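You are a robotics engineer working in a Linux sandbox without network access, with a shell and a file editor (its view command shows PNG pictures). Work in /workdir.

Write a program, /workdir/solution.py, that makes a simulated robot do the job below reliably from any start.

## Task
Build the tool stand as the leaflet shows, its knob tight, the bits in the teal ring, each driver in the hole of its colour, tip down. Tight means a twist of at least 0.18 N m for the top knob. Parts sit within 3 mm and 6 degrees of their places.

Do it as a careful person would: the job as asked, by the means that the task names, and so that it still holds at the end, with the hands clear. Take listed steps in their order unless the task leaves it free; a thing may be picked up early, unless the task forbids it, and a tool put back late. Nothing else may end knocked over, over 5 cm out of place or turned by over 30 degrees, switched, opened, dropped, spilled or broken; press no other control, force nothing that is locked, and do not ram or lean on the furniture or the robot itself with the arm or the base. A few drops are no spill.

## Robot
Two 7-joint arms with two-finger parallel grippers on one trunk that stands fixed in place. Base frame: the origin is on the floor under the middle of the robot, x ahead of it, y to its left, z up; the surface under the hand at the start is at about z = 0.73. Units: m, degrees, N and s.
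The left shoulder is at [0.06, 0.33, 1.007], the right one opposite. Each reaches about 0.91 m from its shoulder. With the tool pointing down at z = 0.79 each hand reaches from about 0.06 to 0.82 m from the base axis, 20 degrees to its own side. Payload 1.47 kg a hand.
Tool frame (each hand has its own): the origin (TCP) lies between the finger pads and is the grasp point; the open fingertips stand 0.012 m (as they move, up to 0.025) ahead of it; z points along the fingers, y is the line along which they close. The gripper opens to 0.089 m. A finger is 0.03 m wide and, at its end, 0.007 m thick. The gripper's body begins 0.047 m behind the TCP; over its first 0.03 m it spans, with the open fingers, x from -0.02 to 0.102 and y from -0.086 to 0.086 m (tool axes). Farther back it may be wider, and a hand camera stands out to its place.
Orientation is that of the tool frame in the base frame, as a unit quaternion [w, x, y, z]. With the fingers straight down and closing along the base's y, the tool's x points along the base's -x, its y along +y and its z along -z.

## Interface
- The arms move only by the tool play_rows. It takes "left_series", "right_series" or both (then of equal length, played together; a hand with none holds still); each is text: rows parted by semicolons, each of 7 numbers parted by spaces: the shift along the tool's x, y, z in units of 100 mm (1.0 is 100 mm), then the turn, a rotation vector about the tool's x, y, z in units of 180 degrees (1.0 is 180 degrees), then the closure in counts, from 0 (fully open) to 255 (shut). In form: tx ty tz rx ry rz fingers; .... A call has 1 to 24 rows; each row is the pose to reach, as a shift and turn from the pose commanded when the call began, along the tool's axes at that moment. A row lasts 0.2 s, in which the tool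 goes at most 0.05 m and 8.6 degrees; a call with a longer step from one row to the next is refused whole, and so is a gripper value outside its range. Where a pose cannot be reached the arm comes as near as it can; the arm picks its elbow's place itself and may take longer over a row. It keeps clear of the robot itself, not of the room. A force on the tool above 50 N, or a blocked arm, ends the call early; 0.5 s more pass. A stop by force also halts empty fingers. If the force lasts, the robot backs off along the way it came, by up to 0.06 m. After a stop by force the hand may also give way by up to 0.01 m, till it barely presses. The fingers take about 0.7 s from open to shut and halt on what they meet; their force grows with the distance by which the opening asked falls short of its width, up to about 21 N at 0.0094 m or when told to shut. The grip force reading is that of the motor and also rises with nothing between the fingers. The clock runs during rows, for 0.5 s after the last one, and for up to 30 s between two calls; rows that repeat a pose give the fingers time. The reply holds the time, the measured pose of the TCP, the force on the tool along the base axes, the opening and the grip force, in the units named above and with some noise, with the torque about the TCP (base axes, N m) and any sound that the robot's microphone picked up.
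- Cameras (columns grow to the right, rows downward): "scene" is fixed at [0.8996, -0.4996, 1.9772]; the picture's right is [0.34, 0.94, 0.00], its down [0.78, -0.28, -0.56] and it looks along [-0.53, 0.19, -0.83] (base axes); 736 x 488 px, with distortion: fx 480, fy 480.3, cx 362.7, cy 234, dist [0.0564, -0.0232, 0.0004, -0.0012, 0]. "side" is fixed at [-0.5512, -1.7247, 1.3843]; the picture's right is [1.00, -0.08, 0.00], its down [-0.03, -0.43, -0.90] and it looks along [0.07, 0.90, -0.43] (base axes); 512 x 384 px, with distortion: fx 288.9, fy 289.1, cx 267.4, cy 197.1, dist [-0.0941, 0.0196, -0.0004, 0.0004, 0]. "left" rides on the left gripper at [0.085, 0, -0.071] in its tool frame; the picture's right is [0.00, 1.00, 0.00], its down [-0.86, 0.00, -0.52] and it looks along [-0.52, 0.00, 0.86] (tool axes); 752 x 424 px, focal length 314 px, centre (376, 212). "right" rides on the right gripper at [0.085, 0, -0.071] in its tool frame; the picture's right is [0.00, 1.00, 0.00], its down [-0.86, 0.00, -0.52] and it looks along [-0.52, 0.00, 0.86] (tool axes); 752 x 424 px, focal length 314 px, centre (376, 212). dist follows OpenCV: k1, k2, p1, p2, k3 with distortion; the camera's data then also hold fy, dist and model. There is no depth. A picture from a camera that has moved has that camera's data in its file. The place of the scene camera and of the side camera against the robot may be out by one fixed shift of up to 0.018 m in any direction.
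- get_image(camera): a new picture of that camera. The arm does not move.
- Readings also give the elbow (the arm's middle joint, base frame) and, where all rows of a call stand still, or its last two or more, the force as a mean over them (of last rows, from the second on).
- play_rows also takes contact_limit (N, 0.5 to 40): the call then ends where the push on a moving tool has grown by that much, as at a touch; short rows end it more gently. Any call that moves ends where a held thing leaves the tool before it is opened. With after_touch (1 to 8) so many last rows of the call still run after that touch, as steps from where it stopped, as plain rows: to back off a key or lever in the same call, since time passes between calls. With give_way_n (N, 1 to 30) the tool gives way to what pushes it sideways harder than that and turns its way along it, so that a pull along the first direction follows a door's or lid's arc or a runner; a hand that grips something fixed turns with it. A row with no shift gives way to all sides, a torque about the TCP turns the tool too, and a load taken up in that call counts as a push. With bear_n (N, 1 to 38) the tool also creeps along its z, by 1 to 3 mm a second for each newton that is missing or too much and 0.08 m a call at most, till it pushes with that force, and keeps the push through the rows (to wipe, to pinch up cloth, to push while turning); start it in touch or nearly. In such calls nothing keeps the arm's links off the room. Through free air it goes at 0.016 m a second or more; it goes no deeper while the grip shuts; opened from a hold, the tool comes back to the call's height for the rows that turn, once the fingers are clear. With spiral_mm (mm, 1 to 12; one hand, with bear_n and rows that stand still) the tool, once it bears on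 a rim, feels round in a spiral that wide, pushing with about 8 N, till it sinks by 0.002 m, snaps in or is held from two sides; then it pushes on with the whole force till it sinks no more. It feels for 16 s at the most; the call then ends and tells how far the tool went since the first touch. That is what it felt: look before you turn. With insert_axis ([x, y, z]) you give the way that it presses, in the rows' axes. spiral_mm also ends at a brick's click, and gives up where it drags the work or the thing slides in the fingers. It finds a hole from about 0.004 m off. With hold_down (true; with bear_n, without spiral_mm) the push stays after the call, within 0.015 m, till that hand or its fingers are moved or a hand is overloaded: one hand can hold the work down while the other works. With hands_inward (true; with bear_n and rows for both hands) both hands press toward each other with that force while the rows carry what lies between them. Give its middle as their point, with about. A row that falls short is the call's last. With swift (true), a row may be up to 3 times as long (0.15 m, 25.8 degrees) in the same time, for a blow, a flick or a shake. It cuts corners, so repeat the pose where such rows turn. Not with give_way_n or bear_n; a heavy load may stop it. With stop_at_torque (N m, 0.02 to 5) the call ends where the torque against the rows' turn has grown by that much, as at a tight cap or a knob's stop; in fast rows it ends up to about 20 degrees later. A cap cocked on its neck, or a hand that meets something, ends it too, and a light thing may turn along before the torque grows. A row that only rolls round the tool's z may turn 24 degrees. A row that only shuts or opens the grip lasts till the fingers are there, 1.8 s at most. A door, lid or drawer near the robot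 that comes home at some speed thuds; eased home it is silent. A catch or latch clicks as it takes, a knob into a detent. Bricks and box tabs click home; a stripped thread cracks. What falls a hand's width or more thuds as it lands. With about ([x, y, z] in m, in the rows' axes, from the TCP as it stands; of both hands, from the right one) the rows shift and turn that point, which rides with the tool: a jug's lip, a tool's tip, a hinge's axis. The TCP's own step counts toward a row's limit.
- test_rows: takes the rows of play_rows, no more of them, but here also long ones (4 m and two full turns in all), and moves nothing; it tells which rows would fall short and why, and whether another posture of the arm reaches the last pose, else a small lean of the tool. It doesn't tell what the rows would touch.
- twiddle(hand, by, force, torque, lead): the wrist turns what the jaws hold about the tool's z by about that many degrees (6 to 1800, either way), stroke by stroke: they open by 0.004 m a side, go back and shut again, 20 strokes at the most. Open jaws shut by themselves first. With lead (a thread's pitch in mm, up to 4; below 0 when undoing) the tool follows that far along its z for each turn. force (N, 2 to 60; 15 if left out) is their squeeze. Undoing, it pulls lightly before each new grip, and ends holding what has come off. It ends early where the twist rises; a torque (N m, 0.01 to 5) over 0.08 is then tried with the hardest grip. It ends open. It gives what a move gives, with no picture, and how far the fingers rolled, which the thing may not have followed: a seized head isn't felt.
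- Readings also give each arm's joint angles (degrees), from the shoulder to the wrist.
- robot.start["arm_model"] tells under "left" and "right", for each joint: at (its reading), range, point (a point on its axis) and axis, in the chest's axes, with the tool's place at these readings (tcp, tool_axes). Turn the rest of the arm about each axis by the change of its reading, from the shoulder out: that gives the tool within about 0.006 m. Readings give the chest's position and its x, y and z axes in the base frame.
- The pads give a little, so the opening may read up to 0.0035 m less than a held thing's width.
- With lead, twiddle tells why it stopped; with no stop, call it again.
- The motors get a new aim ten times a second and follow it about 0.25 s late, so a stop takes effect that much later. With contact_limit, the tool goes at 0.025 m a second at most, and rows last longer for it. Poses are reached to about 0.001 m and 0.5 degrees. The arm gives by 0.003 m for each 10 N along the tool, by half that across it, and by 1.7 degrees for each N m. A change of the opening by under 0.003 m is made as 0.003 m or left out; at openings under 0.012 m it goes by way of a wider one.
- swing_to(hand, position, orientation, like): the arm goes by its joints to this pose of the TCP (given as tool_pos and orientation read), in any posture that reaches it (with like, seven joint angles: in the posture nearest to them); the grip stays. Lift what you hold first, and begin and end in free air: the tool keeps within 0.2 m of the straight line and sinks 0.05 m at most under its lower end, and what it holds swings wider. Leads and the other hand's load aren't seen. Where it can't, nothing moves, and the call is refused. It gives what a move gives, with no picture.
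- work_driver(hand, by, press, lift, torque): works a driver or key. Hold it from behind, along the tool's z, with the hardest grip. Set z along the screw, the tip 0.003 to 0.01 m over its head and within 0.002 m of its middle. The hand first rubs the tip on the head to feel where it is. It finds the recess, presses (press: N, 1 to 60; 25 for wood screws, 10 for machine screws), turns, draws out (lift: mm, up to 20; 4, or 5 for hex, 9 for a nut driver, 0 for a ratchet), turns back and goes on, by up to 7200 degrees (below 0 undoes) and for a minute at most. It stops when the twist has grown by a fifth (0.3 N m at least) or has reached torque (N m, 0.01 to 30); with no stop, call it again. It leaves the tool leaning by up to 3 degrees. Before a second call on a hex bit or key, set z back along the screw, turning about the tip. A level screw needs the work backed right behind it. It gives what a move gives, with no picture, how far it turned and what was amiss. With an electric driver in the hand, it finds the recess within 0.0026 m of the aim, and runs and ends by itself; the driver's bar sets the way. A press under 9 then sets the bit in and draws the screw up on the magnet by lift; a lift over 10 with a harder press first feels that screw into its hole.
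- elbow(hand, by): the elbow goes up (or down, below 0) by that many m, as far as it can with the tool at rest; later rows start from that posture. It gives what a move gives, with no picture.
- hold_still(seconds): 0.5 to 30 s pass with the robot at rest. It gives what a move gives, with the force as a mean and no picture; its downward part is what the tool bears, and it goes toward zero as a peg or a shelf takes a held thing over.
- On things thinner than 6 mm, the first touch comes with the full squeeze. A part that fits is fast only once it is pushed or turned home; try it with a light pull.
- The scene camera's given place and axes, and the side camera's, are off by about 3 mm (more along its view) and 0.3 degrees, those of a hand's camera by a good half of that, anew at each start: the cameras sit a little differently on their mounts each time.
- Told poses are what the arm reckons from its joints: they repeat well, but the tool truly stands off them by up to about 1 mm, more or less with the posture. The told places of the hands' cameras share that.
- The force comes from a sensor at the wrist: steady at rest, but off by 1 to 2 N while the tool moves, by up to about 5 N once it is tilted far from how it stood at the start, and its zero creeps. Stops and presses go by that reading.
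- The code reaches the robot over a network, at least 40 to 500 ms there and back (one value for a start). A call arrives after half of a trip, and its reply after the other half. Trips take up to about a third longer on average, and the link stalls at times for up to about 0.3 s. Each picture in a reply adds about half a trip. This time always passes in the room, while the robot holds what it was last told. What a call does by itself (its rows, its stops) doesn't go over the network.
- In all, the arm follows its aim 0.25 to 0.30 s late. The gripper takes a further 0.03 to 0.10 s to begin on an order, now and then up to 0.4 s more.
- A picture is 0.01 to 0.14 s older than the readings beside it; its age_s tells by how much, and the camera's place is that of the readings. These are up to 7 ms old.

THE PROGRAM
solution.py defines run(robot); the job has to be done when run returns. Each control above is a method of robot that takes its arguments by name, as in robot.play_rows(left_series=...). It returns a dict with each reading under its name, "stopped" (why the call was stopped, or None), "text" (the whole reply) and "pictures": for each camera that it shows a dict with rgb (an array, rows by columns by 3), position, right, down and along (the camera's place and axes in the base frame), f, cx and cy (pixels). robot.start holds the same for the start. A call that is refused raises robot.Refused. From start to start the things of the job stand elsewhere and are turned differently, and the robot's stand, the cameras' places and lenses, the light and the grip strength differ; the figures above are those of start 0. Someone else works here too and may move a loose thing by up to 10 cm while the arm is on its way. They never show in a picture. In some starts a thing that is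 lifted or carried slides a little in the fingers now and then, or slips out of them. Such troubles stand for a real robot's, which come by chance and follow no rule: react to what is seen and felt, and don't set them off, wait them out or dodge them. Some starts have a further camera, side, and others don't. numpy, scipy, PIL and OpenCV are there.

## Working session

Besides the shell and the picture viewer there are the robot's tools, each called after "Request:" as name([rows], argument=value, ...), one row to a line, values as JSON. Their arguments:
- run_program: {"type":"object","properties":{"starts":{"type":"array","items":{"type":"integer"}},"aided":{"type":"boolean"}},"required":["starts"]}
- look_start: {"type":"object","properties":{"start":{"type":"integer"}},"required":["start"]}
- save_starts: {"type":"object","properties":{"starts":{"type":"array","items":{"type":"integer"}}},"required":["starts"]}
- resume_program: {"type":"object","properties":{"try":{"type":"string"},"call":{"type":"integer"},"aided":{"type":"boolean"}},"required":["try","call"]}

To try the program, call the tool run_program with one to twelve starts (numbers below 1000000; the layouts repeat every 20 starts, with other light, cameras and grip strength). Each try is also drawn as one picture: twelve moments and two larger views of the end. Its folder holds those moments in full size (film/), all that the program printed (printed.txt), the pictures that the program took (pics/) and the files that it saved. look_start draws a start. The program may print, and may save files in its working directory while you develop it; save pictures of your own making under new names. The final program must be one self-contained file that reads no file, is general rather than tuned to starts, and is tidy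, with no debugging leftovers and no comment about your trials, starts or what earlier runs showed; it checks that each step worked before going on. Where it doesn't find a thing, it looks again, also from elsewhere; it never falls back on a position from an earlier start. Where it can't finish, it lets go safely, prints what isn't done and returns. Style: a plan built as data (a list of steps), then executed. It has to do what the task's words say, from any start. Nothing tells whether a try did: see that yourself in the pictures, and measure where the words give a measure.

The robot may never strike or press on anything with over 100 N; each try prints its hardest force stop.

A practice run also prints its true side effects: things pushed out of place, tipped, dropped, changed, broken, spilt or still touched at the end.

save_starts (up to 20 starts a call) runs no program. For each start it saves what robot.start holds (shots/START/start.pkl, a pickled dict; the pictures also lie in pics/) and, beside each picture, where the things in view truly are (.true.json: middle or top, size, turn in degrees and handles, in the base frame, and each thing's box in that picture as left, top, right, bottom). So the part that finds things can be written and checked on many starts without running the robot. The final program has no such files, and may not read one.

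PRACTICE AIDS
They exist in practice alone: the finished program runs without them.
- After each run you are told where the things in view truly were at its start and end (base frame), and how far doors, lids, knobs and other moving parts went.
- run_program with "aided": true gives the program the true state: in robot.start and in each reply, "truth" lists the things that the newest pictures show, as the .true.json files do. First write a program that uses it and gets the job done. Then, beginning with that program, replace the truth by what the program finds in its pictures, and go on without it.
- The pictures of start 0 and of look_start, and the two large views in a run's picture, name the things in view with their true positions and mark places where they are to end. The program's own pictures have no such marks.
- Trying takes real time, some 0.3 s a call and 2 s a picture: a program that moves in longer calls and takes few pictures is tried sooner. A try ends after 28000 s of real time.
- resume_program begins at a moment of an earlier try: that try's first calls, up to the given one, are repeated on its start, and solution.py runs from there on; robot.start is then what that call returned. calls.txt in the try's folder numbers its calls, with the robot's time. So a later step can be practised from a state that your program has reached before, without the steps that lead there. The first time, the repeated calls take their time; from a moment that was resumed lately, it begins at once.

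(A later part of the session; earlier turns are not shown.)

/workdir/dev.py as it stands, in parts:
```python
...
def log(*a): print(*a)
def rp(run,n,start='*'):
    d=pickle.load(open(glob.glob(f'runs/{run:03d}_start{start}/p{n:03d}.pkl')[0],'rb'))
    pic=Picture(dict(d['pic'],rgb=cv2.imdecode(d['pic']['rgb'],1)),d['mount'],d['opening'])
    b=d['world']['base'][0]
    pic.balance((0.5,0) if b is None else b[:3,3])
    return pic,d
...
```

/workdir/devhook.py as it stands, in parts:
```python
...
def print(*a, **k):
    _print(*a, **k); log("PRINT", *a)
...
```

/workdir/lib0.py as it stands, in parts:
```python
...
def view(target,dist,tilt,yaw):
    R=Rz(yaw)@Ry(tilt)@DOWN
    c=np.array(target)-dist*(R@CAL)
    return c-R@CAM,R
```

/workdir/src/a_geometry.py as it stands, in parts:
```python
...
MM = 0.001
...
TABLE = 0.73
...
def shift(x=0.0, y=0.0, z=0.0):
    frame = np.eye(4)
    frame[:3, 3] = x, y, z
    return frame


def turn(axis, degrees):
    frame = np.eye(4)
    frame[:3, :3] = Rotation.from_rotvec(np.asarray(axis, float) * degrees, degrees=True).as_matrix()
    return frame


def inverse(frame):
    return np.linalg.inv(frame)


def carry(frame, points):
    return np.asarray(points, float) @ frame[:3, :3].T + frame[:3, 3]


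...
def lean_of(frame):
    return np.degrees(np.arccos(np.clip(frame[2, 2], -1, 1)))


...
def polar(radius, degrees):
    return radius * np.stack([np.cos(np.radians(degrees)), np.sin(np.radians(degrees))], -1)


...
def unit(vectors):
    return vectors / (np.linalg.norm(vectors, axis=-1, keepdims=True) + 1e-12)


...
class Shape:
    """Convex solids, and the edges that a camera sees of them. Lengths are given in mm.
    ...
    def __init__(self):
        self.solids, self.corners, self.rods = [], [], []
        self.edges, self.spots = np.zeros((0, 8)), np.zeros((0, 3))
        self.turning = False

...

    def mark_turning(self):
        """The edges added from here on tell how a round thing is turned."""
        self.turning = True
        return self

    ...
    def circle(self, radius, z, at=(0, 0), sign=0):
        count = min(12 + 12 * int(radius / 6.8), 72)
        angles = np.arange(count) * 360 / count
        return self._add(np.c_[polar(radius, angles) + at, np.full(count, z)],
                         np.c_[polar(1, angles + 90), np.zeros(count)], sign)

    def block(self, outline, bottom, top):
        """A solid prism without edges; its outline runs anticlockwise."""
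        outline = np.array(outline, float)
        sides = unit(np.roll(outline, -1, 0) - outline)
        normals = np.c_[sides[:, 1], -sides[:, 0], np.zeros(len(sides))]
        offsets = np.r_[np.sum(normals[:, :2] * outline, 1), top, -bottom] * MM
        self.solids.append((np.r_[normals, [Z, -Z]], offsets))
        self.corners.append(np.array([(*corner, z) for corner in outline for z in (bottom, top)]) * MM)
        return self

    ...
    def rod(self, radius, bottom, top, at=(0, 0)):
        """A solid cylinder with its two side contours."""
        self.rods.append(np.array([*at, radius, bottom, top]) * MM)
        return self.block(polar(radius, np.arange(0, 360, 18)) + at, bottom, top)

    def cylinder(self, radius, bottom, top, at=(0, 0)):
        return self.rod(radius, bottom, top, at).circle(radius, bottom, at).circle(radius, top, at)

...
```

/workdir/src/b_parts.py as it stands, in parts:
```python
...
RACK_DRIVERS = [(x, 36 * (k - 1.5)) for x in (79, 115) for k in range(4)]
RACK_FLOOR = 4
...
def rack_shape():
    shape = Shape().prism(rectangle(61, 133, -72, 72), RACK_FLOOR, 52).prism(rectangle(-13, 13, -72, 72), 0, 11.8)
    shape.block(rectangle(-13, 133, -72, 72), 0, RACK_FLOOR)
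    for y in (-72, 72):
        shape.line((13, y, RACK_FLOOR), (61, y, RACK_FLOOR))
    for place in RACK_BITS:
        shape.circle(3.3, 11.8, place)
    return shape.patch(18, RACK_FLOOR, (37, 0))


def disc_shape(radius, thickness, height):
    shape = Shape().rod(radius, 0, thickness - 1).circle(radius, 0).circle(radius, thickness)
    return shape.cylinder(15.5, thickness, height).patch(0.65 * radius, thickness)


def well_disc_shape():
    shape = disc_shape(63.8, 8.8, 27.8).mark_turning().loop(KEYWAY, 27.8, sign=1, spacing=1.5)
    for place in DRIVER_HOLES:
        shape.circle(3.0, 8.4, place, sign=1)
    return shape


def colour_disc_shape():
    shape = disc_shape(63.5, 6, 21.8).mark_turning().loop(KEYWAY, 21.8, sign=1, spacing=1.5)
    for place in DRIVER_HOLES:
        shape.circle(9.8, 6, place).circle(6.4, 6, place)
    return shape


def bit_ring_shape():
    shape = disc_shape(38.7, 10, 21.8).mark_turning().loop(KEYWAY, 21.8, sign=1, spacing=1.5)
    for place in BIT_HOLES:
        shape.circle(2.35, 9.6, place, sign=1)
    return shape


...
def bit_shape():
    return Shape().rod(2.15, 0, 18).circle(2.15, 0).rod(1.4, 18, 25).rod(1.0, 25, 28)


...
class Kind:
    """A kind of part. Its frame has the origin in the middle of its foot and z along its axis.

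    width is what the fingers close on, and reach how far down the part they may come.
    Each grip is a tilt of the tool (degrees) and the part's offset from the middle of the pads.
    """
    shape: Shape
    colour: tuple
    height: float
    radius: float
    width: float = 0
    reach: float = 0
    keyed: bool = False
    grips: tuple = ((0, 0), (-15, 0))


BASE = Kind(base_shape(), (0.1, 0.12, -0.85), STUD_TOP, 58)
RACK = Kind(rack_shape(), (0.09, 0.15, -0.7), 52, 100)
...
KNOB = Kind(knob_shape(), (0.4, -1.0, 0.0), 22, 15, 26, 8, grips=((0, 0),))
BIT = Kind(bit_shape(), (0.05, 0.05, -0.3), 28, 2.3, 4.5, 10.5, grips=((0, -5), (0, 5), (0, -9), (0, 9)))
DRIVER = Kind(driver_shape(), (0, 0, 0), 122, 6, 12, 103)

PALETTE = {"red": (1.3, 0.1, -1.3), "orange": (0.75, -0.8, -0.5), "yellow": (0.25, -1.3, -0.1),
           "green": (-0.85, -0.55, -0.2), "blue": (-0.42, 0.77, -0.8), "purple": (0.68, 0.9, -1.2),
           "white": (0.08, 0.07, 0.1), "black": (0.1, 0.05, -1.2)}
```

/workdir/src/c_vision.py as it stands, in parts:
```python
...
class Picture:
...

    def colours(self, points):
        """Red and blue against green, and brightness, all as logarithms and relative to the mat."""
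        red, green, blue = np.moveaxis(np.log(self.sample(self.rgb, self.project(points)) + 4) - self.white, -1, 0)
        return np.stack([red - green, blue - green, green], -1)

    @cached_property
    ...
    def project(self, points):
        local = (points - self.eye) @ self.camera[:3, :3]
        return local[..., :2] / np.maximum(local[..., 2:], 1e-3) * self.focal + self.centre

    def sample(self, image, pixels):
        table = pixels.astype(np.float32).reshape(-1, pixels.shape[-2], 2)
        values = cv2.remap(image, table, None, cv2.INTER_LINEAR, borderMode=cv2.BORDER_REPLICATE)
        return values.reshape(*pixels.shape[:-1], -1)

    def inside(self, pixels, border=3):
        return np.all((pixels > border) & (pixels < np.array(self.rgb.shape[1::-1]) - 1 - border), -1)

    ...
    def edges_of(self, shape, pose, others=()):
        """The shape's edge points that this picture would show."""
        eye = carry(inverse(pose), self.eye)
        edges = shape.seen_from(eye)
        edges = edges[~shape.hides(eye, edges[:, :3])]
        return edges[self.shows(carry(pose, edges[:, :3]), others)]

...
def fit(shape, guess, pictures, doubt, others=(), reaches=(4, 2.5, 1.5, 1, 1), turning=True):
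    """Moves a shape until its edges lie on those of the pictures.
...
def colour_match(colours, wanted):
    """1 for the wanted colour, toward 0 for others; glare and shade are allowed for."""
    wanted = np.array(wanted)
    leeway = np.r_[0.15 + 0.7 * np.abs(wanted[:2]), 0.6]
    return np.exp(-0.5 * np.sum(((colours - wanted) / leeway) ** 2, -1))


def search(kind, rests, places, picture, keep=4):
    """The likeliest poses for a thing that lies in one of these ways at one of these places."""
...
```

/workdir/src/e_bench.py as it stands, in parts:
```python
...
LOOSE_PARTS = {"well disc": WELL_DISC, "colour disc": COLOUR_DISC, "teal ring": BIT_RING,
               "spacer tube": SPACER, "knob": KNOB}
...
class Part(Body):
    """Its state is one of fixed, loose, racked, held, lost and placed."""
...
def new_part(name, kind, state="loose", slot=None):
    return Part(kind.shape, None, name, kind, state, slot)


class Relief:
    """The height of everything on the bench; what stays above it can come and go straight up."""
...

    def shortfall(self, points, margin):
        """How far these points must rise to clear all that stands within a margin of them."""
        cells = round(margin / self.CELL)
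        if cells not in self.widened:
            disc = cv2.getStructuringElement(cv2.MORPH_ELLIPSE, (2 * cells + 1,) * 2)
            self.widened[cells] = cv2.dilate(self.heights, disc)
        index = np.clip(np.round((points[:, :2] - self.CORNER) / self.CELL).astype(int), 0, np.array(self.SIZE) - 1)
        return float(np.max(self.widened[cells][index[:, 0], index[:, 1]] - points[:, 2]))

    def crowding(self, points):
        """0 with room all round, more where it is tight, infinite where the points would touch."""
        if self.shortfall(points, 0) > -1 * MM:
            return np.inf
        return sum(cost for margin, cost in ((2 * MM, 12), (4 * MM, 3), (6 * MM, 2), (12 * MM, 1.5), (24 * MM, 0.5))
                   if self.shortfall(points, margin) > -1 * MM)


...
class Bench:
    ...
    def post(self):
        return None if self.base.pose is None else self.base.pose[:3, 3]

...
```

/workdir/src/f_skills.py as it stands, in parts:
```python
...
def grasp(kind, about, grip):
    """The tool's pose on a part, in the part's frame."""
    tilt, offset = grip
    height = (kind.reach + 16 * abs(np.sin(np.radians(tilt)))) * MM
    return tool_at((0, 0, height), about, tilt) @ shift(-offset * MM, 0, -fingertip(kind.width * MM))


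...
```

View /workdir/v/a.png

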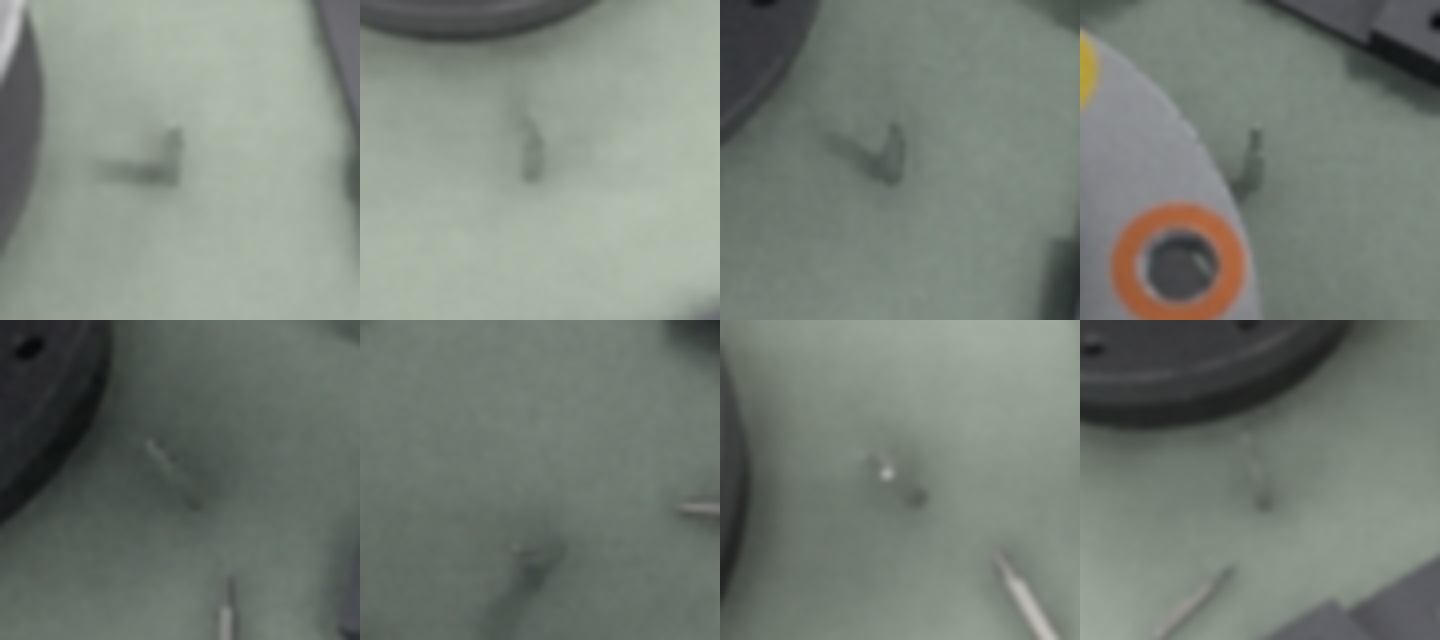

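```bash
cd /workdir
cat > src/cc_rods.py <<'E'


# ---------------------------------------------------------------- finding a fallen bit or driver

class Streaks:
    """Where a picture shows thin things that the known bodies do not account for."""

    def __init__(self, picture, bodies, part, place):
        self.picture = picture
        rows, columns = np.indices(picture.rgb.shape[:2])
        self.rays = np.dstack([(np.dstack([columns, rows]) - picture.centre) / picture.focal, np.ones(rows.shape)])
        self.rays = self.rays @ picture.camera[:3, :3].T
        self.depth = (TABLE - picture.eye[2]) / np.minimum(self.rays[..., 2], -0.02)
        self.known = np.zeros(rows.shape, np.uint8)
        bodies = bodies + picture.blockers
        for body in bodies:
            self.draw(body, [other for other in bodies if other is not body])
        self.known = cv2.dilate(self.known, np.ones((3, 3)))
        gap = 1.5 + 1.5 * part.kind.radius * MM * picture.focal / np.linalg.norm(place - picture.eye)
        tones = np.log(cv2.GaussianBlur(picture.rgb, (0, 0), 0.8) + 20)
        ridge = 0
        for step in polar(gap, np.arange(0, 180, 30)):
            one, other = (cv2.warpAffine(tones, np.c_[np.eye(2), side * step], rows.shape[::-1],
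                                         borderMode=cv2.BORDER_REPLICATE) for side in (-1, 1))
            beyond = tones - np.clip(tones, np.minimum(one, other), np.maximum(one, other))
            ridge = np.maximum(ridge, np.abs(beyond).max(-1))
        ridge = np.maximum(ridge - 1.5 * np.median(ridge), 0)
        self.strength = ridge / (ridge + 0.04)
        if part.colour is not None:
            self.strength *= colour_match(picture.relative(picture.rgb), PALETTE[part.colour]) ** 0.5

    def draw(self, body, others):
        picture, local = self.picture, inverse(body.pose)
        thin = np.ptp(np.concatenate(body.shape.corners)[:, 0]) < 15 * MM or body in picture.blockers
        for (normals, offsets), corners in zip(body.shape.solids, body.shape.corners):
            pixels = np.clip(picture.project(carry(body.pose, corners)), 0, self.depth.shape[::-1]).astype(int)
            box = tuple(slice(low, high + 1) for low, high in zip(pixels.min(0)[::-1], pixels.max(0)[::-1]))
            rate = self.rays[box] @ (normals @ local[:3, :3]).T
            crossing = (offsets - normals @ carry(local, picture.eye)) / np.where(rate == 0, 1e-12, rate)
            enters = np.where(rate < 0, crossing, 0).max(-1)
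            hit = (enters < np.where(rate >= 0, crossing, np.inf).min(-1)) & (enters < self.depth[box])
            self.depth[box][hit] = enters[hit]
            self.known[box][hit & thin] = 1
        edges = picture.edges_of(body.shape, body.pose, others)
        ends = [picture.project(carry(body.pose, edges[:, :3] + side * 2.5 * MM * edges[:, 3:6])) for side in (-1, 1)]
        cv2.polylines(self.known, np.round(np.stack(ends, 1)).astype(np.int32), False, 1, 2)

    def read(self, points):
        """The streaks' strength at these points, and whether the picture can tell."""
        pixels = self.picture.project(points)
        column, row = np.moveaxis(np.clip(pixels + 0.5, 0, np.array(self.depth.shape[::-1]) - 1).astype(int), -1, 0)
        ahead = (points - self.picture.eye) @ self.picture.camera[:3, 2]
        tells = self.picture.inside(pixels) & (ahead < self.depth[row, column] + 2 * MM) & (self.known[row, column] == 0)
        return self.strength[row, column] * tells, tells

    def merit(self, kind, middles, axes):
        """High where a streak runs along a rod's stout part, with none beside it or beyond its ends."""
        half = np.ptp(kind.stout) / 2 * MM * axes
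        toward = middles - self.picture.eye
        across = np.cross(axes, unit(toward))
        strength, tells = self.read(middles[:, None] + np.linspace(-0.95, 0.95, 8)[:, None] * half[:, None])
        aside = 2.5 * kind.radius * MM * unit(across)
        round_it = self.read(middles[:, None] + np.stack([aside + half / 2, aside - half / 2, -aside + half / 2,
                                                          -aside - half / 2, 1.4 * half, -1.4 * half], 1))[0]
        size = (np.linalg.norm(across, axis=1) + 0.15) * 0.2 / np.linalg.norm(toward, axis=1)
        return size * ((strength - 0.2 * tells).mean(1) - 0.7 * round_it.mean(1))

    def suspects(self, height):
        """Points along the rays through the streaks, from the surface behind them up to this height."""
        found = np.flatnonzero((self.strength > 0.3) & (self.known == 0))
        found = found[::1 + len(found) // 6000]
        rays, depths = self.rays.reshape(-1, 3)[found], self.depth.ravel()[found]
        return (self.picture.eye + rays[:, None] * (depths[:, None] - np.arange(2 * MM, height, 3 * MM))[..., None]).reshape(-1, 3)


def pose_along(middle, axis, height):
    """The pose of a rod with this axis, whose point at this height (mm) is the middle; its y axis lies level."""
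    pose = shift(*middle) @ turn(Z, np.degrees(np.arctan2(axis[1], axis[0])))
    return pose @ turn(Y, np.degrees(np.arccos(np.clip(axis[2], -1, 1)))) @ shift(z=-height * MM)


def search_rod(kind, views, allowed, keep=3):
    """The likeliest merits, middles and axes of a rod that shows in these views, in any attitude."""
    def merit(middles, axes):
        return sum(view.merit(kind, middles, axes) for view in views)

    points = np.concatenate([view.suspects(0.7 * kind.height * MM + 0.01) for view in views])
    points = points[allowed(points)]
    agreement = sum(strength - 0.2 * tells for strength, tells in (view.read(points) for view in views))
    points = points[np.argsort(-agreement)[:20000]]
    points = points[np.sort(np.unique(np.round(points / (1.2 * kind.radius * MM)), axis=0, return_index=True)[1])][:1500]
    rises = (np.arange(100) / 99) ** 1.5
    axes = np.c_[polar(np.sqrt(1 - rises[:, None] ** 2), 137.5 * np.arange(100)), rises]
    middles, axes = np.repeat(points, len(axes), 0), np.tile(axes, (len(points), 1))
    merits, found, chance = merit(middles, axes), [], np.random.default_rng(0)
    length = np.ptp(kind.stout) * MM
    while len(found) < 4 * keep and len(merits) and merits.max() > 0:
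        best = merits.argmax()
        middle, axis = middles[best], axes[best]
        merits[(np.linalg.norm(middles - middle, axis=1) < length / 2) & (np.abs(axes @ axis) > 0.8)] = 0
        for scale in (1, 0.6, 0.35, 0.2):
            noise = scale * chance.normal(size=(300, 7)) * (np.arange(300) > 0)[:, None]
            tries = middle + noise[:, :3] * kind.radius * MM * 0.6 + noise[:, 3:4] * 0.15 * length * axis, unit(axis + 0.12 * noise[:, 4:])
            rated = merit(*tries)
            middle, axis = (values[rated.argmax()] for values in tries)
        found.append((rated.max(), middle, axis))
    return sorted(found, key=lambda entry: -entry[0])[:keep]
E
python3 - <<'E'
import re
p='/workdir/src/c_vision.py'; s=open(p).read()
s=s.replace('''    def colours(self, points):
        """Red and blue against green, and brightness, all as logarithms and relative to the mat."""
        red, green, blue = np.moveaxis(np.log(self.sample(self.rgb, self.project(points)) + 4) - self.white, -1, 0)
        return np.stack([red - green, blue - green, green], -1)
''','''    def relative(self, rgb):
        """Red and blue against green, and brightness, all as logarithms and relative to the mat."""
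        red, green, blue = np.moveaxis(np.log(rgb + 4) - self.white, -1, 0)
        return np.stack([red - green, blue - green, green], -1)

    def colours(self, points):
        return self.relative(self.sample(self.rgb, self.project(points)))
''')
open(p,'w').write(s)
p='/workdir/src/b_parts.py'; s=open(p).read()
s=s.replace('''    grips: tuple = ((0, 0), (-15, 0))
''','''    grips: tuple = ((0, 0), (-15, 0))
    stout: tuple = None
''').replace("(0, -9), (0, 9)))","(0, -9), (0, 9)), stout=(0, 25))").replace("122, 6, 12, 103)","122, 6, 12, 103, stout=(30, 111))")
open(p,'w').write(s)
E
mv src/cc_rods.py src/d_rods.py; mv src/f_skills.py src/g_skills.py; mv src/e_bench.py src/f_bench.py; mv src/d_arm.py src/e_arm.py
cat > v/f1.py <<'E'
exec(open('dev.py').read())
import re,sys,time
def world(d,skip=()):
    B=[]
    for n,(pose,state) in d['world'].items():
        k={'base':BASE,'rack':RACK,**LOOSE_PARTS}.get(n) or (BIT if n.startswith('bit') else DRIVER)
        if pose is not None and state not in('lost','held') and n not in skip: B.append(Part(k.shape,pose,n,k,state))
    return B
if __name__=='__main__':
  L=open('runs/013_start1/log.txt').read().split('== put')[1:]
  cols={'driver 1':'blue','driver 2':'orange','driver 3':'white','driver 4':'green','driver 5':'yellow','driver 6':'purple','driver 7':'red','driver 8':'black'}
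  ims=[]
  for blk in L:
    m=re.search(r'DROP (\w+ \d) (.*)',blk)
    if not m: continue
    name=m.group(1); ns=[int(x) for x in re.findall(r'#(\d+) pic',blk[m.end():])][:int(sys.argv[1])]
    P=[rp(13,n) for n in ns]; d=P[0][1]; B=world(d); post=d['world']['base'][0][:3,3]
    place=post+np.array([float(x) for x in m.group(2).strip('[] ').split()])*MM; place[2]=TABLE
    kind=BIT if 'bit' in name else DRIVER
    part=new_part(name,kind); part.colour=cols.get(name)
    t=time.time(); V=[Streaks(p,B,part,place) for p,_ in P]; t1=time.time()-t
    F=search_rod(kind,V,lambda q:(np.linalg.norm(q[:,:2]-place[:2],axis=1)<0.3)&(q[:,0]<post[0]+0.17)&(np.abs(q[:,1]-post[1])<0.31))
    print(name,round(t1,1),round(time.time()-t,1))
    T=[t for _,dd in P for t in dd['truth'] if ('spare' if kind is BIT else 'driver') in t['name']]
    for me,mid,ax in F:
        best=max((fit(kind.shape,pose_along(mid,s*ax,np.mean(kind.stout)),[p for p,_ in P],(3,3,6,6,6,.01),B) for s in(1,-1)),key=lambda f:f.support)
        c=carry(best.pose,(0,0,kind.height/2*MM)); t=min(T,key=lambda t:np.linalg.norm(t['centre']-c))
        print('   ',round(me,2),(mid/MM).round(),ax,'sup',round(best.support,2),'err',((c-t['centre'])/MM).round(),round(lean_of(best.pose)),t['tilt'])
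    if name in('bit 6','driver 3'):
        for v in V[:2]: ims.append((np.dstack([v.strength*(v.known==0)]*3)*255+v.known[...,None]*[80,0,0]).astype(np.uint8)[::-1,::-1])
  cv2.imwrite('v/a.png',np.vstack([np.hstack(ims[:2]),np.hstack(ims[2:])]))
E
python3 v/f1.py 4
```

```text
bit 6 4.0 8.7
    1.7 [479. 103. 858.] [ 0.13 -0.91  0.4 ] sup 0.5 err [ 12.  80. 114.] 70 0
    1.65 [461.  84. 827.] [-0.61  0.79 -0.06] sup 0.5 err [-8. 63. 84.] 95 0
    1.63 [462.  84. 825.] [-0.75  0.62  0.23] sup 0.58 err [-5. 64. 81.] 76 0
bit 4 2.3 5.3
    2.16 [482. 100. 856.] [ 0.3  -0.87  0.38] sup 0.49 err [ 15.  79. 113.] 68 0
    1.95 [476. 111. 858.] [-0.44  0.79  0.44] sup 0.54 err [  8.  90. 116.] 62 0
    1.92 [482. 102. 856.] [-0.63  0.77  0.1 ] sup 0.54 err [ 14.  82. 112.] 85 0
bit 1 1.7 4.2
    1.68 [436.   4. 732.] [0.93 0.26 0.28] sup 0.63 err [-2. -1. -0.] 100 90
    1.62 [ 448. -140.  743.] [-0.87  0.47  0.16] sup 0.59 err [ -0. -33.  -1.] 98 0
    1.59 [ 445. -140.  748.] [ 0.55 -0.54  0.64] sup 0.58 err [ -8. -27.  -4.] 121 0
driver 2 1.8 3.2
    1.73 [630. 151. 734.] [ 0.18 -0.97 -0.14] sup 0.76 err [ 1.  0. -1.] 88 89
    1.64 [633. 149. 730.] [ 0.08 -1.    0.04] sup 0.8 err [0. 1. 0.] 91 89
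    1.52 [626. 155. 740.] [ 0.01 -0.99  0.11] sup 0.74 err [-2.  5.  2.] 95 89
driver 3 1.7 4.8
    1.51 [514.  22. 880.] [-0.17 -0.98  0.12] sup 0.36 err [-15.  54.  88.] 96 1
    1.37 [465.  77. 816.] [-0.41  0.9   0.15] sup 0.24 err [-64. 128.  22.] 101 1
    1.3 [655.  51. 747.] [-0.2   0.96  0.18] sup 0.52 err [ 29. -98.   3.] 85 89
driver 1 1.7 3.1
    1.28 [559.  49. 736.] [-0.07  0.98  0.17] sup 0.63 err [ 1. -1. -4.] 84 92
    1.25 [560.  51. 733.] [ 0.04 -0.99 -0.11] sup 0.62 err [ 1. -1. -4.] 85 92
    1.2 [558.  51. 737.] [-0.01 -0.99  0.14] sup 0.81 err [ 0.  2. -1.] 95 92
driver 4 1.6 4.5
    0.71 [339. 248. 745.] [ 0.29 -0.95 -0.11] sup 0.46 err [  6. -18.   2.] 89 89
    0.71 [340. 242. 747.] [-0.26  0.84  0.47] sup 0.34 err [  8. -29.   3.] 67 89
    0.69 [336. 260. 733.] [-0.26  0.96  0.11] sup 0.64 err [ 0.  1. -3.] 95 89
driver 8 1.9 3.8
    1.61 [568.  35. 747.] [-0.94 -0.28  0.21] sup 0.79 err [-1.  0.  1.] 102 102
    1.18 [480. -52. 845.] [ 0.   -0.99  0.17] sup 0.3 err [-83.  15.  54.] 99 1
    1.17 [567.  31. 738.] [0.9  0.41 0.14] sup 0.46 err [17.  5. -7.] 94 102
driver 5 1.8 4.9
    1.85 [434.  -2. 741.] [-0.93  0.37  0.02] sup 0.38 err [-8.  7. -1.] 91 90
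    1.54 [435.  -4. 741.] [ 0.9  -0.34  0.28] sup 0.36 err [-9.  5.  5.] 104 90
    1.43 [437.  -8. 750.] [-0.88  0.29  0.38] sup 0.52 err [-4.  2.  4.] 71 90
driver 7 1.6 2.8
    1.33 [566.  38. 751.] [-0.86  0.48 -0.16] sup 0.54 err [-1.  3.  2.] 97 99
    1.22 [570.  35. 751.] [ 0.9  -0.44  0.03] sup 0.66 err [ 3. -0.  9.] 88 93
    0.95 [558.  41. 747.] [ 0.58 -0.67  0.46] sup 0.52 err [-10.   6.  -0.] 119 99
driver 6 2.0 3.2
    1.76 [429.  27. 735.] [-0.99 -0.15  0.04] sup 0.52 err [-1.  3. -3.] 88 89
    1.75 [430.  27. 736.] [-0.99 -0.16  0.05] sup 0.53 err [-1.  3. -3.] 88 89
    1.38 [419.  25. 735.] [0.98 0.17 0.11] sup 0.47 err [-10.   1.  -4.] 95 89
```

View /workdir/v/a.png

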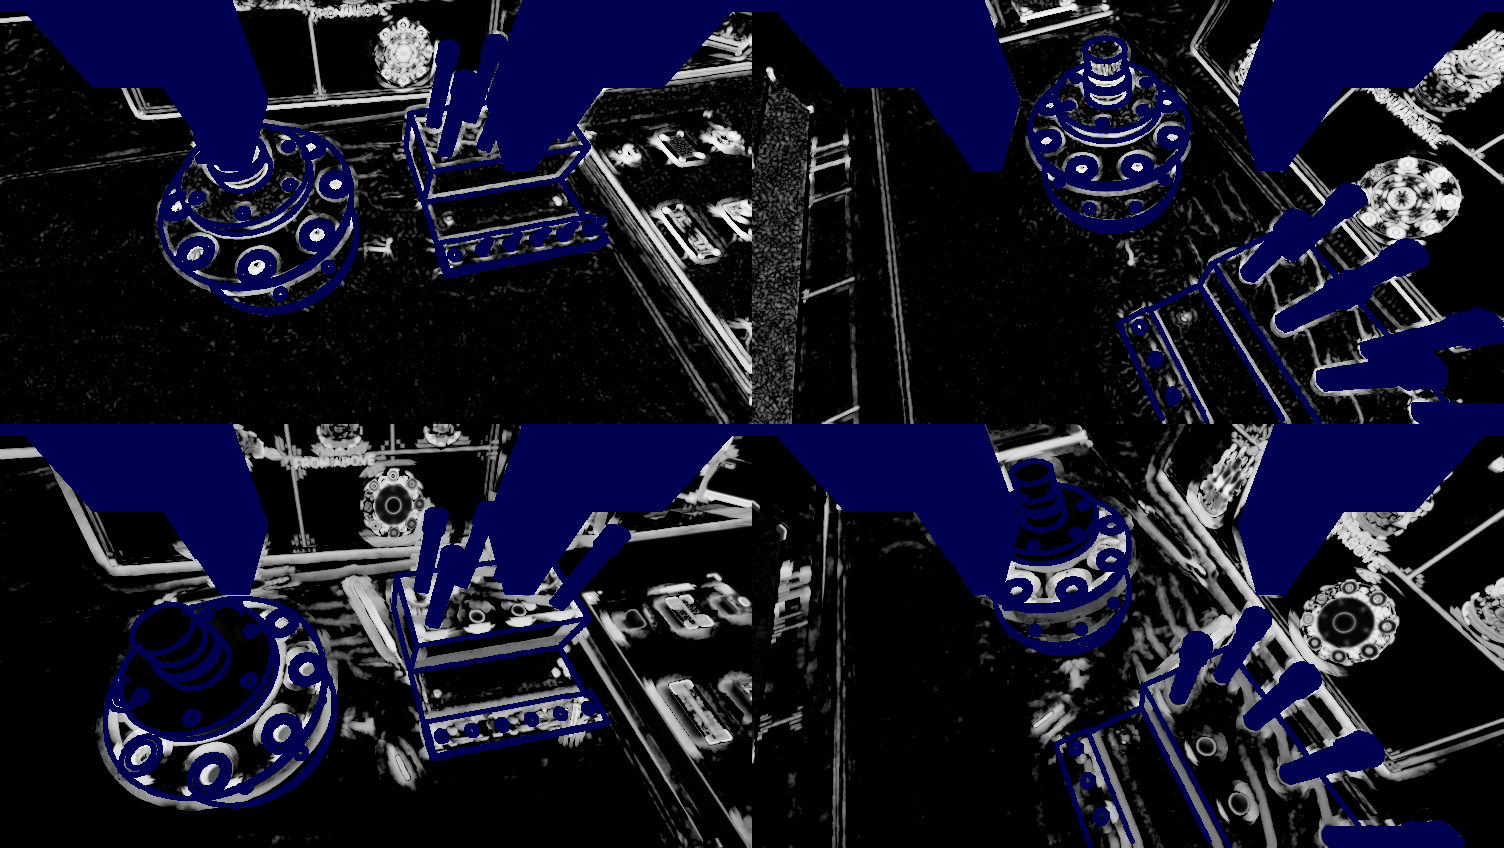

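```bash
cd /workdir && python3 - <<'E'
p='/workdir/src/d_rods.py'; s=open(p).read()
a=s.index('class Streaks'); b=s.index('    def read(self, points)')
s=s[:a]+'''class Streaks:
    """Where a picture shows thin things that stand out from the known faces behind them."""

    def __init__(self, picture, bodies, part, place):
        self.picture, size = picture, picture.rgb.shape[:2]
        rows, columns = np.indices(size)
        pixels = np.dstack([(np.dstack([columns, rows]) - picture.centre) / picture.focal, np.ones(size)])
        self.rays = pixels @ picture.camera[:3, :3].T
        self.depth = (TABLE - picture.eye[2]) / np.minimum(self.rays[..., 2], -0.02)
        self.faces = np.ones(size, np.int32)
        for body in bodies + picture.blockers:
            self.draw(body, plain=body in bodies and body.kind not in (BIT, DRIVER, KNOB))
        borders = cv2.morphologyEx(self.faces.astype(np.float32), cv2.MORPH_GRADIENT, np.ones((5, 5))) > 0
        self.faces[borders] = 0
        width = 2 * part.kind.radius * MM * picture.focal / np.linalg.norm(place - picture.eye)
        behind, chequer = picture.rgb.copy(), 255 * ((rows + columns) % 2)[..., None]
        for face in np.unique(self.faces)[1:]:
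            member = self.faces == face
            x, y, wide, high = cv2.boundingRect(member.astype(np.uint8))
            box = np.s_[max(0, y - 2):y + high + 2, max(0, x - 2):x + wide + 2]
            # Black and white in equal shares leave the median to the face's own pixels.
            padded = np.where(member[box][..., None], picture.rgb[box] + 0.5, chequer[box]).astype(np.uint8)
            behind[box][member[box]] = cv2.medianBlur(padded, 2 * int(1.6 * width + 3) + 1)[member[box]]
        odd = np.abs(np.log((cv2.GaussianBlur(picture.rgb, (0, 0), 0.7) + 20) / (behind + 20))).max(-1)
        odd = np.maximum(odd - 2 * np.median(odd[self.faces > 0]), 0)
        self.strength = odd / (odd + 0.06) * (self.faces > 0)
        if part.colour is not None:
            self.strength *= colour_match(picture.relative(picture.rgb), PALETTE[part.colour])

    def draw(self, body, plain):
        """Enters a body's depth, and numbers its flat, plain faces; all else of it gets 0."""
        picture, local = self.picture, inverse(body.pose)
        eye = carry(local, picture.eye)
        for (normals, offsets), corners in zip(body.shape.solids, body.shape.corners):
            pixels = np.clip(picture.project(carry(body.pose, corners)), 0, self.depth.shape[::-1]).astype(int)
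            box = tuple(slice(low, high + 1) for low, high in zip(pixels.min(0)[::-1], pixels.max(0)[::-1]))
            rate = self.rays[box] @ (normals @ local[:3, :3]).T
            crossing = (offsets - normals @ eye) / np.where(rate == 0, 1e-12, rate)
            enters = np.where(rate < 0, crossing, 0)
            side, enters = enters.argmax(-1), enters.max(-1)
            hit = (enters < np.where(rate >= 0, crossing, np.inf).min(-1)) & (enters < self.depth[box])
            flat = plain & ((len(normals) == 6) | (side == len(normals) - 2))
            spots = eye + enters[..., None] * self.rays[box] @ local[:3, :3].T
            for *centre, radius in body.shape.marks:
                flat &= np.linalg.norm(spots - centre, axis=-1) > radius
            self.faces[box][hit] = (flat * (self.faces.max() + 1 + side))[hit]
            self.depth[box][hit] = enters[hit]

'''+s[b:]
s=s.replace("(self.known[row, column] == 0)","(self.faces[row, column] > 0)").replace("(self.strength > 0.3) & (self.known == 0)","self.strength > 0.3")
s=s.replace('''def search_rod(kind, views, allowed, keep=3):''','''def search_rod(kind, views, ground, allowed, keep=3):''').replace('''        return sum(view.merit(kind, middles, axes) for view in views)
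''','''        along = (np.linspace(0, kind.height, 7) - np.mean(kind.stout)) * MM
        points = middles[:, None] + np.r_[along, -along][:, None] * axes[:, None]
        afloat = (points[..., 2] - ground(points)).min(1) - (kind.radius + 2) * MM
        return sum(view.merit(kind, middles, axes) for view in views) - np.maximum(afloat, 0) / 0.01
''')
open(p,'w').write(s)
p='/workdir/src/a_geometry.py'; s=open(p).read()
s=s.replace("self.solids, self.corners, self.rods = [], [], []","self.solids, self.corners, self.rods, self.marks = [], [], [], []")
s=s.replace('''    def block(self, outline''','''    def mark(self, radius, z, at):
        """A round hole, screw or ring of paint in an otherwise plain face."""
        self.marks.append(np.array([*at, z, radius]) * MM)
        return self

    def block(self, outline''').replace("mark_turning","begin_turning")
open(p,'w').write(s)
p='/workdir/src/b_parts.py'; s=open(p).read()
s=s.replace("mark_turning","begin_turning")
s=s.replace('''        shape.circle(3.3, 11.8, place)
''','''        shape.circle(3.3, 11.8, place).mark(3.3, 11.8, place)
    for place in RACK_DRIVERS:
        shape.mark(6, 52, place)
    for y in (-54, 54):
        shape.mark(3, RACK_FLOOR, (37, y))
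''').replace("shape.circle(3.0, 8.4, place, sign=1)","shape.circle(3.0, 8.4, place, sign=1).mark(3.2, 8.8, place)")
s=s.replace("shape.circle(9.8, 6, place).circle(6.4, 6, place)","shape.circle(9.8, 6, place).circle(6.4, 6, place).mark(9.8, 6, place)")
s=s.replace("shape.circle(2.35, 9.6, place, sign=1)","shape.circle(2.35, 9.6, place, sign=1).mark(2.8, 10, place)")
s=s.replace(".rod(radius, 0, thickness - 1)",".rod(radius, 0, thickness - 0.5)")
s=s.replace("Shape().rod(2.15, 0, 18).circle(2.15, 0).rod(1.4, 18, 25).rod(1.0, 25, 28)","Shape().cylinder(2.15, 0, 18).rod(1.4, 18, 25).rod(1.0, 25, 28)")
open(p,'w').write(s)
p='/workdir/src/f_bench.py'; s=open(p).read()
a=s.index('    def shortfall'); b=s.index('    def crowding')
s=s[:a]+'''    def under(self, points, margin=0.0):
        """The height of the tallest thing within a margin of each point."""
        cells = round(margin / self.CELL)
        if cells not in self.widened:
            disc = cv2.getStructuringElement(cv2.MORPH_ELLIPSE, (2 * cells + 1,) * 2)
            self.widened[cells] = cv2.dilate(self.heights, disc)
        index = np.clip(np.round((points[..., :2] - self.CORNER) / self.CELL).astype(int), 0, np.array(self.SIZE) - 1)
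        return self.widened[cells][index[..., 0], index[..., 1]]

    def shortfall(self, points, margin):
        """How far these points must rise to clear all that stands within a margin of them."""
        return float(np.max(self.under(points, margin) - points[:, 2]))

'''+s[b:]
open(p,'w').write(s)
p='/workdir/v/f1.py'; s=open(p).read()
s=s.replace("search_rod(kind,V,","search_rod(kind,V,lambda q,R=Relief(B,post,post[0]+0.17):R.under(q,2*MM),").replace("v.strength*(v.known==0)","v.strength").replace("v.known[...,None]","(v.faces==0)[...,None]")
open(p,'w').write(s)
E
python3 v/f1.py 4
```

```text
bit 6 1.9 5.4
    1.95 [451. -16. 732.] [0.96 0.07 0.29] sup 0.53 err [  1.  39. -17.] 110 0
    1.87 [451. -16. 734.] [1.   0.01 0.08] sup 0.48 err [  3.  40. -14.] 82 0
    1.68 [464.  81. 827.] [ 0.71 -0.71  0.04] sup 0.44 err [-1. 60. 81.] 92 0
bit 4 1.4 4.6
    1.87 [451. -17. 731.] [0.99 0.07 0.08] sup 0.58 err [ 15. -23.  -0.] 82 90
    1.82 [452. -18. 729.] [ 0.99 -0.15 -0.02] sup 0.52 err [ 15. -23.  -1.] 93 90
    1.74 [451. 118. 827.] [-0.11 -0.99 -0.05] sup 0.52 err [-16.  99.  84.] 87 0
bit 1 1.1 3.8
    1.57 [ 444. -138.  745.] [ 0.74 -0.64 -0.21] sup 0.65 err [ -7. -28.  -3.] 80 0
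    1.56 [ 445. -139.  746.] [-0.72  0.69 -0.01] sup 0.61 err [ -0. -33.  -2.] 89 0
    1.48 [ 446. -141.  747.] [ 0.61 -0.55  0.56] sup 0.57 err [ -1. -33.  -0.] 61 0
driver 2 1.4 2.1
    1.66 [629. 151. 736.] [ 0.12 -0.99 -0.04] sup 0.81 err [-0.  1.  1.] 91 89
    1.64 [631. 151. 733.] [ 0.02 -1.    0.1 ] sup 0.81 err [-1.  1.  1.] 92 89
    1.51 [627. 160. 738.] [-0.25  0.94  0.25] sup 0.63 err [-1.  9.  0.] 77 89
driver 3 1.5 4.8
    1.13 [662.  57. 741.] [-0.16  0.95  0.27] sup 0.47 err [ 25. -74.  10.] 106 89
    1.12 [663.  33. 740.] [-0.1   0.97  0.2 ] sup 0.7 err [ 31. -99.   7.] 100 89
    1.11 [663.  68. 742.] [-0.18  0.94  0.28] sup 0.64 err [ 33. -63.   9.] 107 89
driver 1 1.4 2.0
    1.07 [557.  46. 739.] [-0.14  0.95  0.28] sup 0.61 err [ 1. -2. -4.] 83 92
    1.06 [555.  57. 743.] [-0.12  0.97  0.22] sup 0.48 err [-3. 27.  4.] 101 92
    1.06 [556.  50. 741.] [ 0.01 -1.    0.07] sup 0.67 err [ 0.  2. -0.] 97 92
driver 4 1.3 1.8
    0.62 [337. 255. 737.] [-0.27  0.96  0.11] sup 0.55 err [ 1. -1. -1.] 95 89
    0.61 [336. 258. 734.] [-0.25  0.96  0.1 ] sup 0.63 err [ 0.  1. -3.] 95 89
    0.57 [340. 243. 741.] [-0.22  0.74  0.63] sup 0.3 err [  5. -16.  10.] 132 89
driver 8 1.4 2.3
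    1.44 [565.  34. 748.] [-0.94 -0.3   0.18] sup 0.8 err [-1.  0.  1.] 102 102
    1.42 [566.  34. 747.] [-0.93 -0.32  0.19] sup 0.8 err [-1.  0.  1.] 102 102
    1.29 [566.  34. 745.] [-0.89 -0.28  0.35] sup 0.8 err [-1.  0.  1.] 102 102
driver 5 1.3 2.1
    1.65 [435.  -3. 742.] [-0.93  0.37  0.02] sup 0.49 err [-7.  8.  3.] 88 90
    1.56 [435.  -3. 739.] [ 0.92 -0.38 -0.03] sup 0.37 err [-8.  6. -2.] 88 90
    1.11 [441.  -8. 748.] [-0.91  0.28  0.3 ] sup 0.38 err [-19.   7.   8.] 108 90
driver 7 1.4 2.1
    0.93 [558.  42. 749.] [-0.87  0.47 -0.15] sup 0.6 err [-5.  5.  5.] 82 93
    0.74 [569.  35. 742.] [ 0.86 -0.47  0.17] sup 0.52 err [ 1.  2. -4.] 102 99
    0.57 [558.  41. 750.] [ 0.63 -0.64  0.44] sup 0.48 err [-5.  8.  3.] 64 93
driver 6 1.3 2.0
    1.49 [430.  27. 736.] [-0.99 -0.16  0.02] sup 0.48 err [-0.  4. -1.] 90 89
    1.32 [430.  27. 737.] [-0.98 -0.17  0.12] sup 0.48 err [-1.  2.  0.] 82 89
    1.29 [431.  27. 735.] [0.98 0.18 0.13] sup 0.51 err [ 0.  3. -3.] 94 89
```

View /workdir/v/a.png

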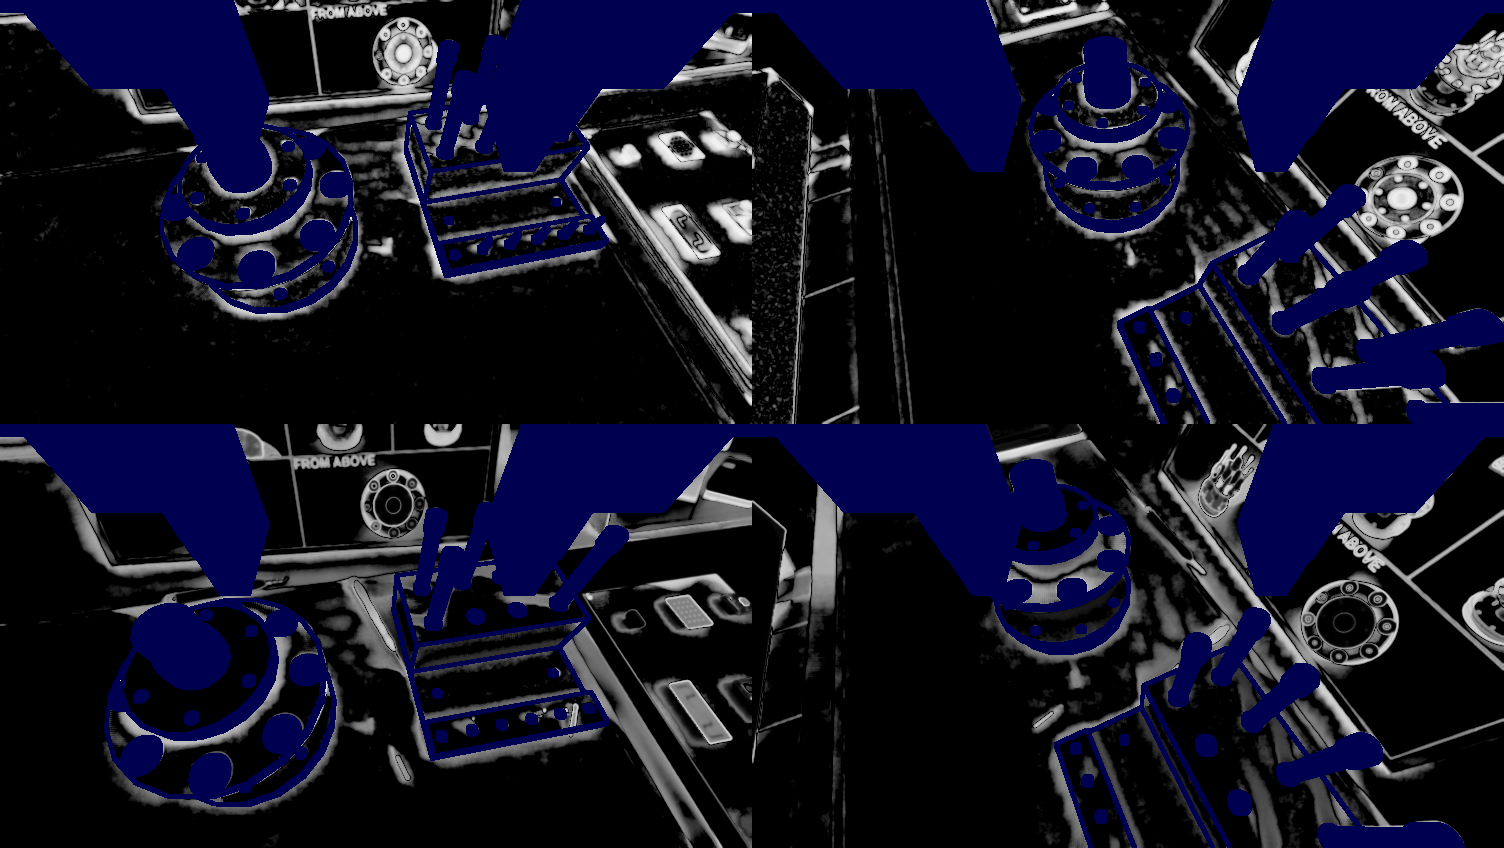

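```bash
cd /workdir && python3 - <<'E'
p='/workdir/src/d_rods.py'; s=open(p).read()
a=s.index('        odd = np.abs'); b=s.index('        if part.colour')
s=s[:a]+'''        tones = np.log(cv2.GaussianBlur(picture.rgb, (0, 0), 0.7) + 20)
        ridge = 0
        for step in polar(1.5 + 0.7 * width, np.arange(0, 180, 30)):
            one, other = (cv2.warpAffine(tones, np.c_[np.eye(2), side * step], size[::-1],
                                         borderMode=cv2.BORDER_REPLICATE) for side in (-1, 1))
            beyond = tones - np.clip(tones, np.minimum(one, other), np.maximum(one, other))
            ridge = np.maximum(ridge, np.abs(beyond).max(-1))
        odd = np.minimum(ridge, np.abs(tones - np.log(behind + 20)).max(-1))
        odd = np.maximum(odd - 2 * np.median(odd[self.faces > 0]), 0)
        self.strength = odd / (odd + 0.04) * (self.faces > 0)
        fine = tones - cv2.GaussianBlur(tones, (0, 0), 2.5)
        sharp = np.hypot(*np.gradient(fine, axis=(0, 1))).max(-1)
        sharp = np.maximum(sharp - 1.5 * np.median(sharp), 0) * cv2.erode((self.faces > 0).astype(np.uint8), np.ones((3, 3)))
        self.sharp = cv2.dilate(sharp / (sharp + 0.008), np.ones((3, 3)))
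'''+s[b:]
s=s.replace("def read(self, points):","def read(self, points, layer=None):").replace("return self.strength[row, column] * tells, tells","return (self.strength if layer is None else layer)[row, column] * tells, tells")
s=s.replace('''        strength, tells = self.read(middles[:, None] + np.linspace(-0.95, 0.95, 8)[:, None] * half[:, None])
''','''        line = middles[:, None] + np.linspace(-0.95, 0.95, 8)[:, None] * half[:, None]
        strength, tells = self.read(line)
        edges = [self.read(line + side * 0.8 * kind.radius * MM * unit(across)[:, None], self.sharp)[0] for side in (-1, 1)]
        strength = np.sqrt(strength * (edges[0] + edges[1] + 2 * np.minimum(*edges)) / 4)
''')
open(p,'w').write(s)
p='/workdir/v/f1.py'; s=open(p).read()
s=s.replace("if name in('bit 6','driver 3'):","if name in('bit 6',):").replace("for v in V[:2]: ims.append((np.dstack([v.strength]*3)","for v,l in [(v,l) for v in V[:2] for l in (v.strength,v.sharp)]: ims.append((np.dstack([l]*3)")
s=s.replace("for me,mid,ax in F:","for me,mid,ax in F[:3 if kind is BIT else 1]:")
open(p,'w').write(s)
E
python3 v/f1.py 4
```

```text
bit 6 2.3 7.9
    1.23 [661. -38. 735.] [-0.26 -0.89  0.38] sup 0.66 err [192. -60.  -8.] 74 0
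    1.16 [663. -40. 733.] [-0.07  0.96  0.28] sup 0.7 err [193. -61.  -8.] 97 0
    1.08 [656. -55. 740.] [-0.33 -0.93  0.15] sup 0.7 err [190. -75.  -6.] 100 0
bit 4 2.2 6.9
    1.92 [436.   8. 735.] [-0.98 -0.2   0.04] sup 0.72 err [2. 4. 1.] 94 90
    1.86 [435.   6. 731.] [0.95 0.31 0.1 ] sup 0.72 err [ 1.  3. -1.] 82 90
    1.84 [436.   8. 735.] [-0.98 -0.13  0.18] sup 0.71 err [2. 4. 1.] 99 90
bit 1 2.1 7.4
    1.9 [435.   4. 732.] [0.95 0.24 0.2 ] sup 0.61 err [ 1.  0. -1.] 80 90
    1.89 [435.   4. 733.] [-0.95 -0.3   0.01] sup 0.65 err [-1. -0. -0.] 93 90
    1.56 [433.   3. 737.] [0.82 0.15 0.55] sup 0.66 err [0. 1. 3.] 64 90
driver 2 2.2 3.3
    1.71 [629. 151. 736.] [ 0.08 -1.   -0.01] sup 0.82 err [-0.  1.  1.] 92 89
driver 3 2.8 8.8
    1.34 [580.   4. 743.] [0.95 0.32 0.08] sup 0.67 err [10.  3.  2.] 89 89
driver 1 3.1 4.6
    1.19 [559.  50. 737.] [-0.07  0.99  0.15] sup 0.63 err [ 1. -1. -4.] 85 92
driver 4 2.6 3.9
    0.57 [340. 242. 740.] [-0.27  0.9   0.35] sup 0.35 err [  8. -31.  -2.] 74 89
driver 8 2.5 4.2
    1.65 [564.  33. 747.] [-0.94 -0.31  0.15] sup 0.81 err [-1.  0.  1.] 102 102
driver 5 3.0 4.6
    1.78 [435.  -3. 741.] [-0.93  0.37  0.08] sup 0.47 err [-7.  8.  2.] 87 90
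driver 7 2.4 3.8
    1.4 [566.  36. 752.] [ 0.86 -0.48  0.17] sup 0.56 err [-2.  2.  3.] 97 99
driver 6 2.3 3.7
    1.74 [431.  27. 736.] [-0.99 -0.16  0.01] sup 0.49 err [ 1.  4. -1.] 90 89
```

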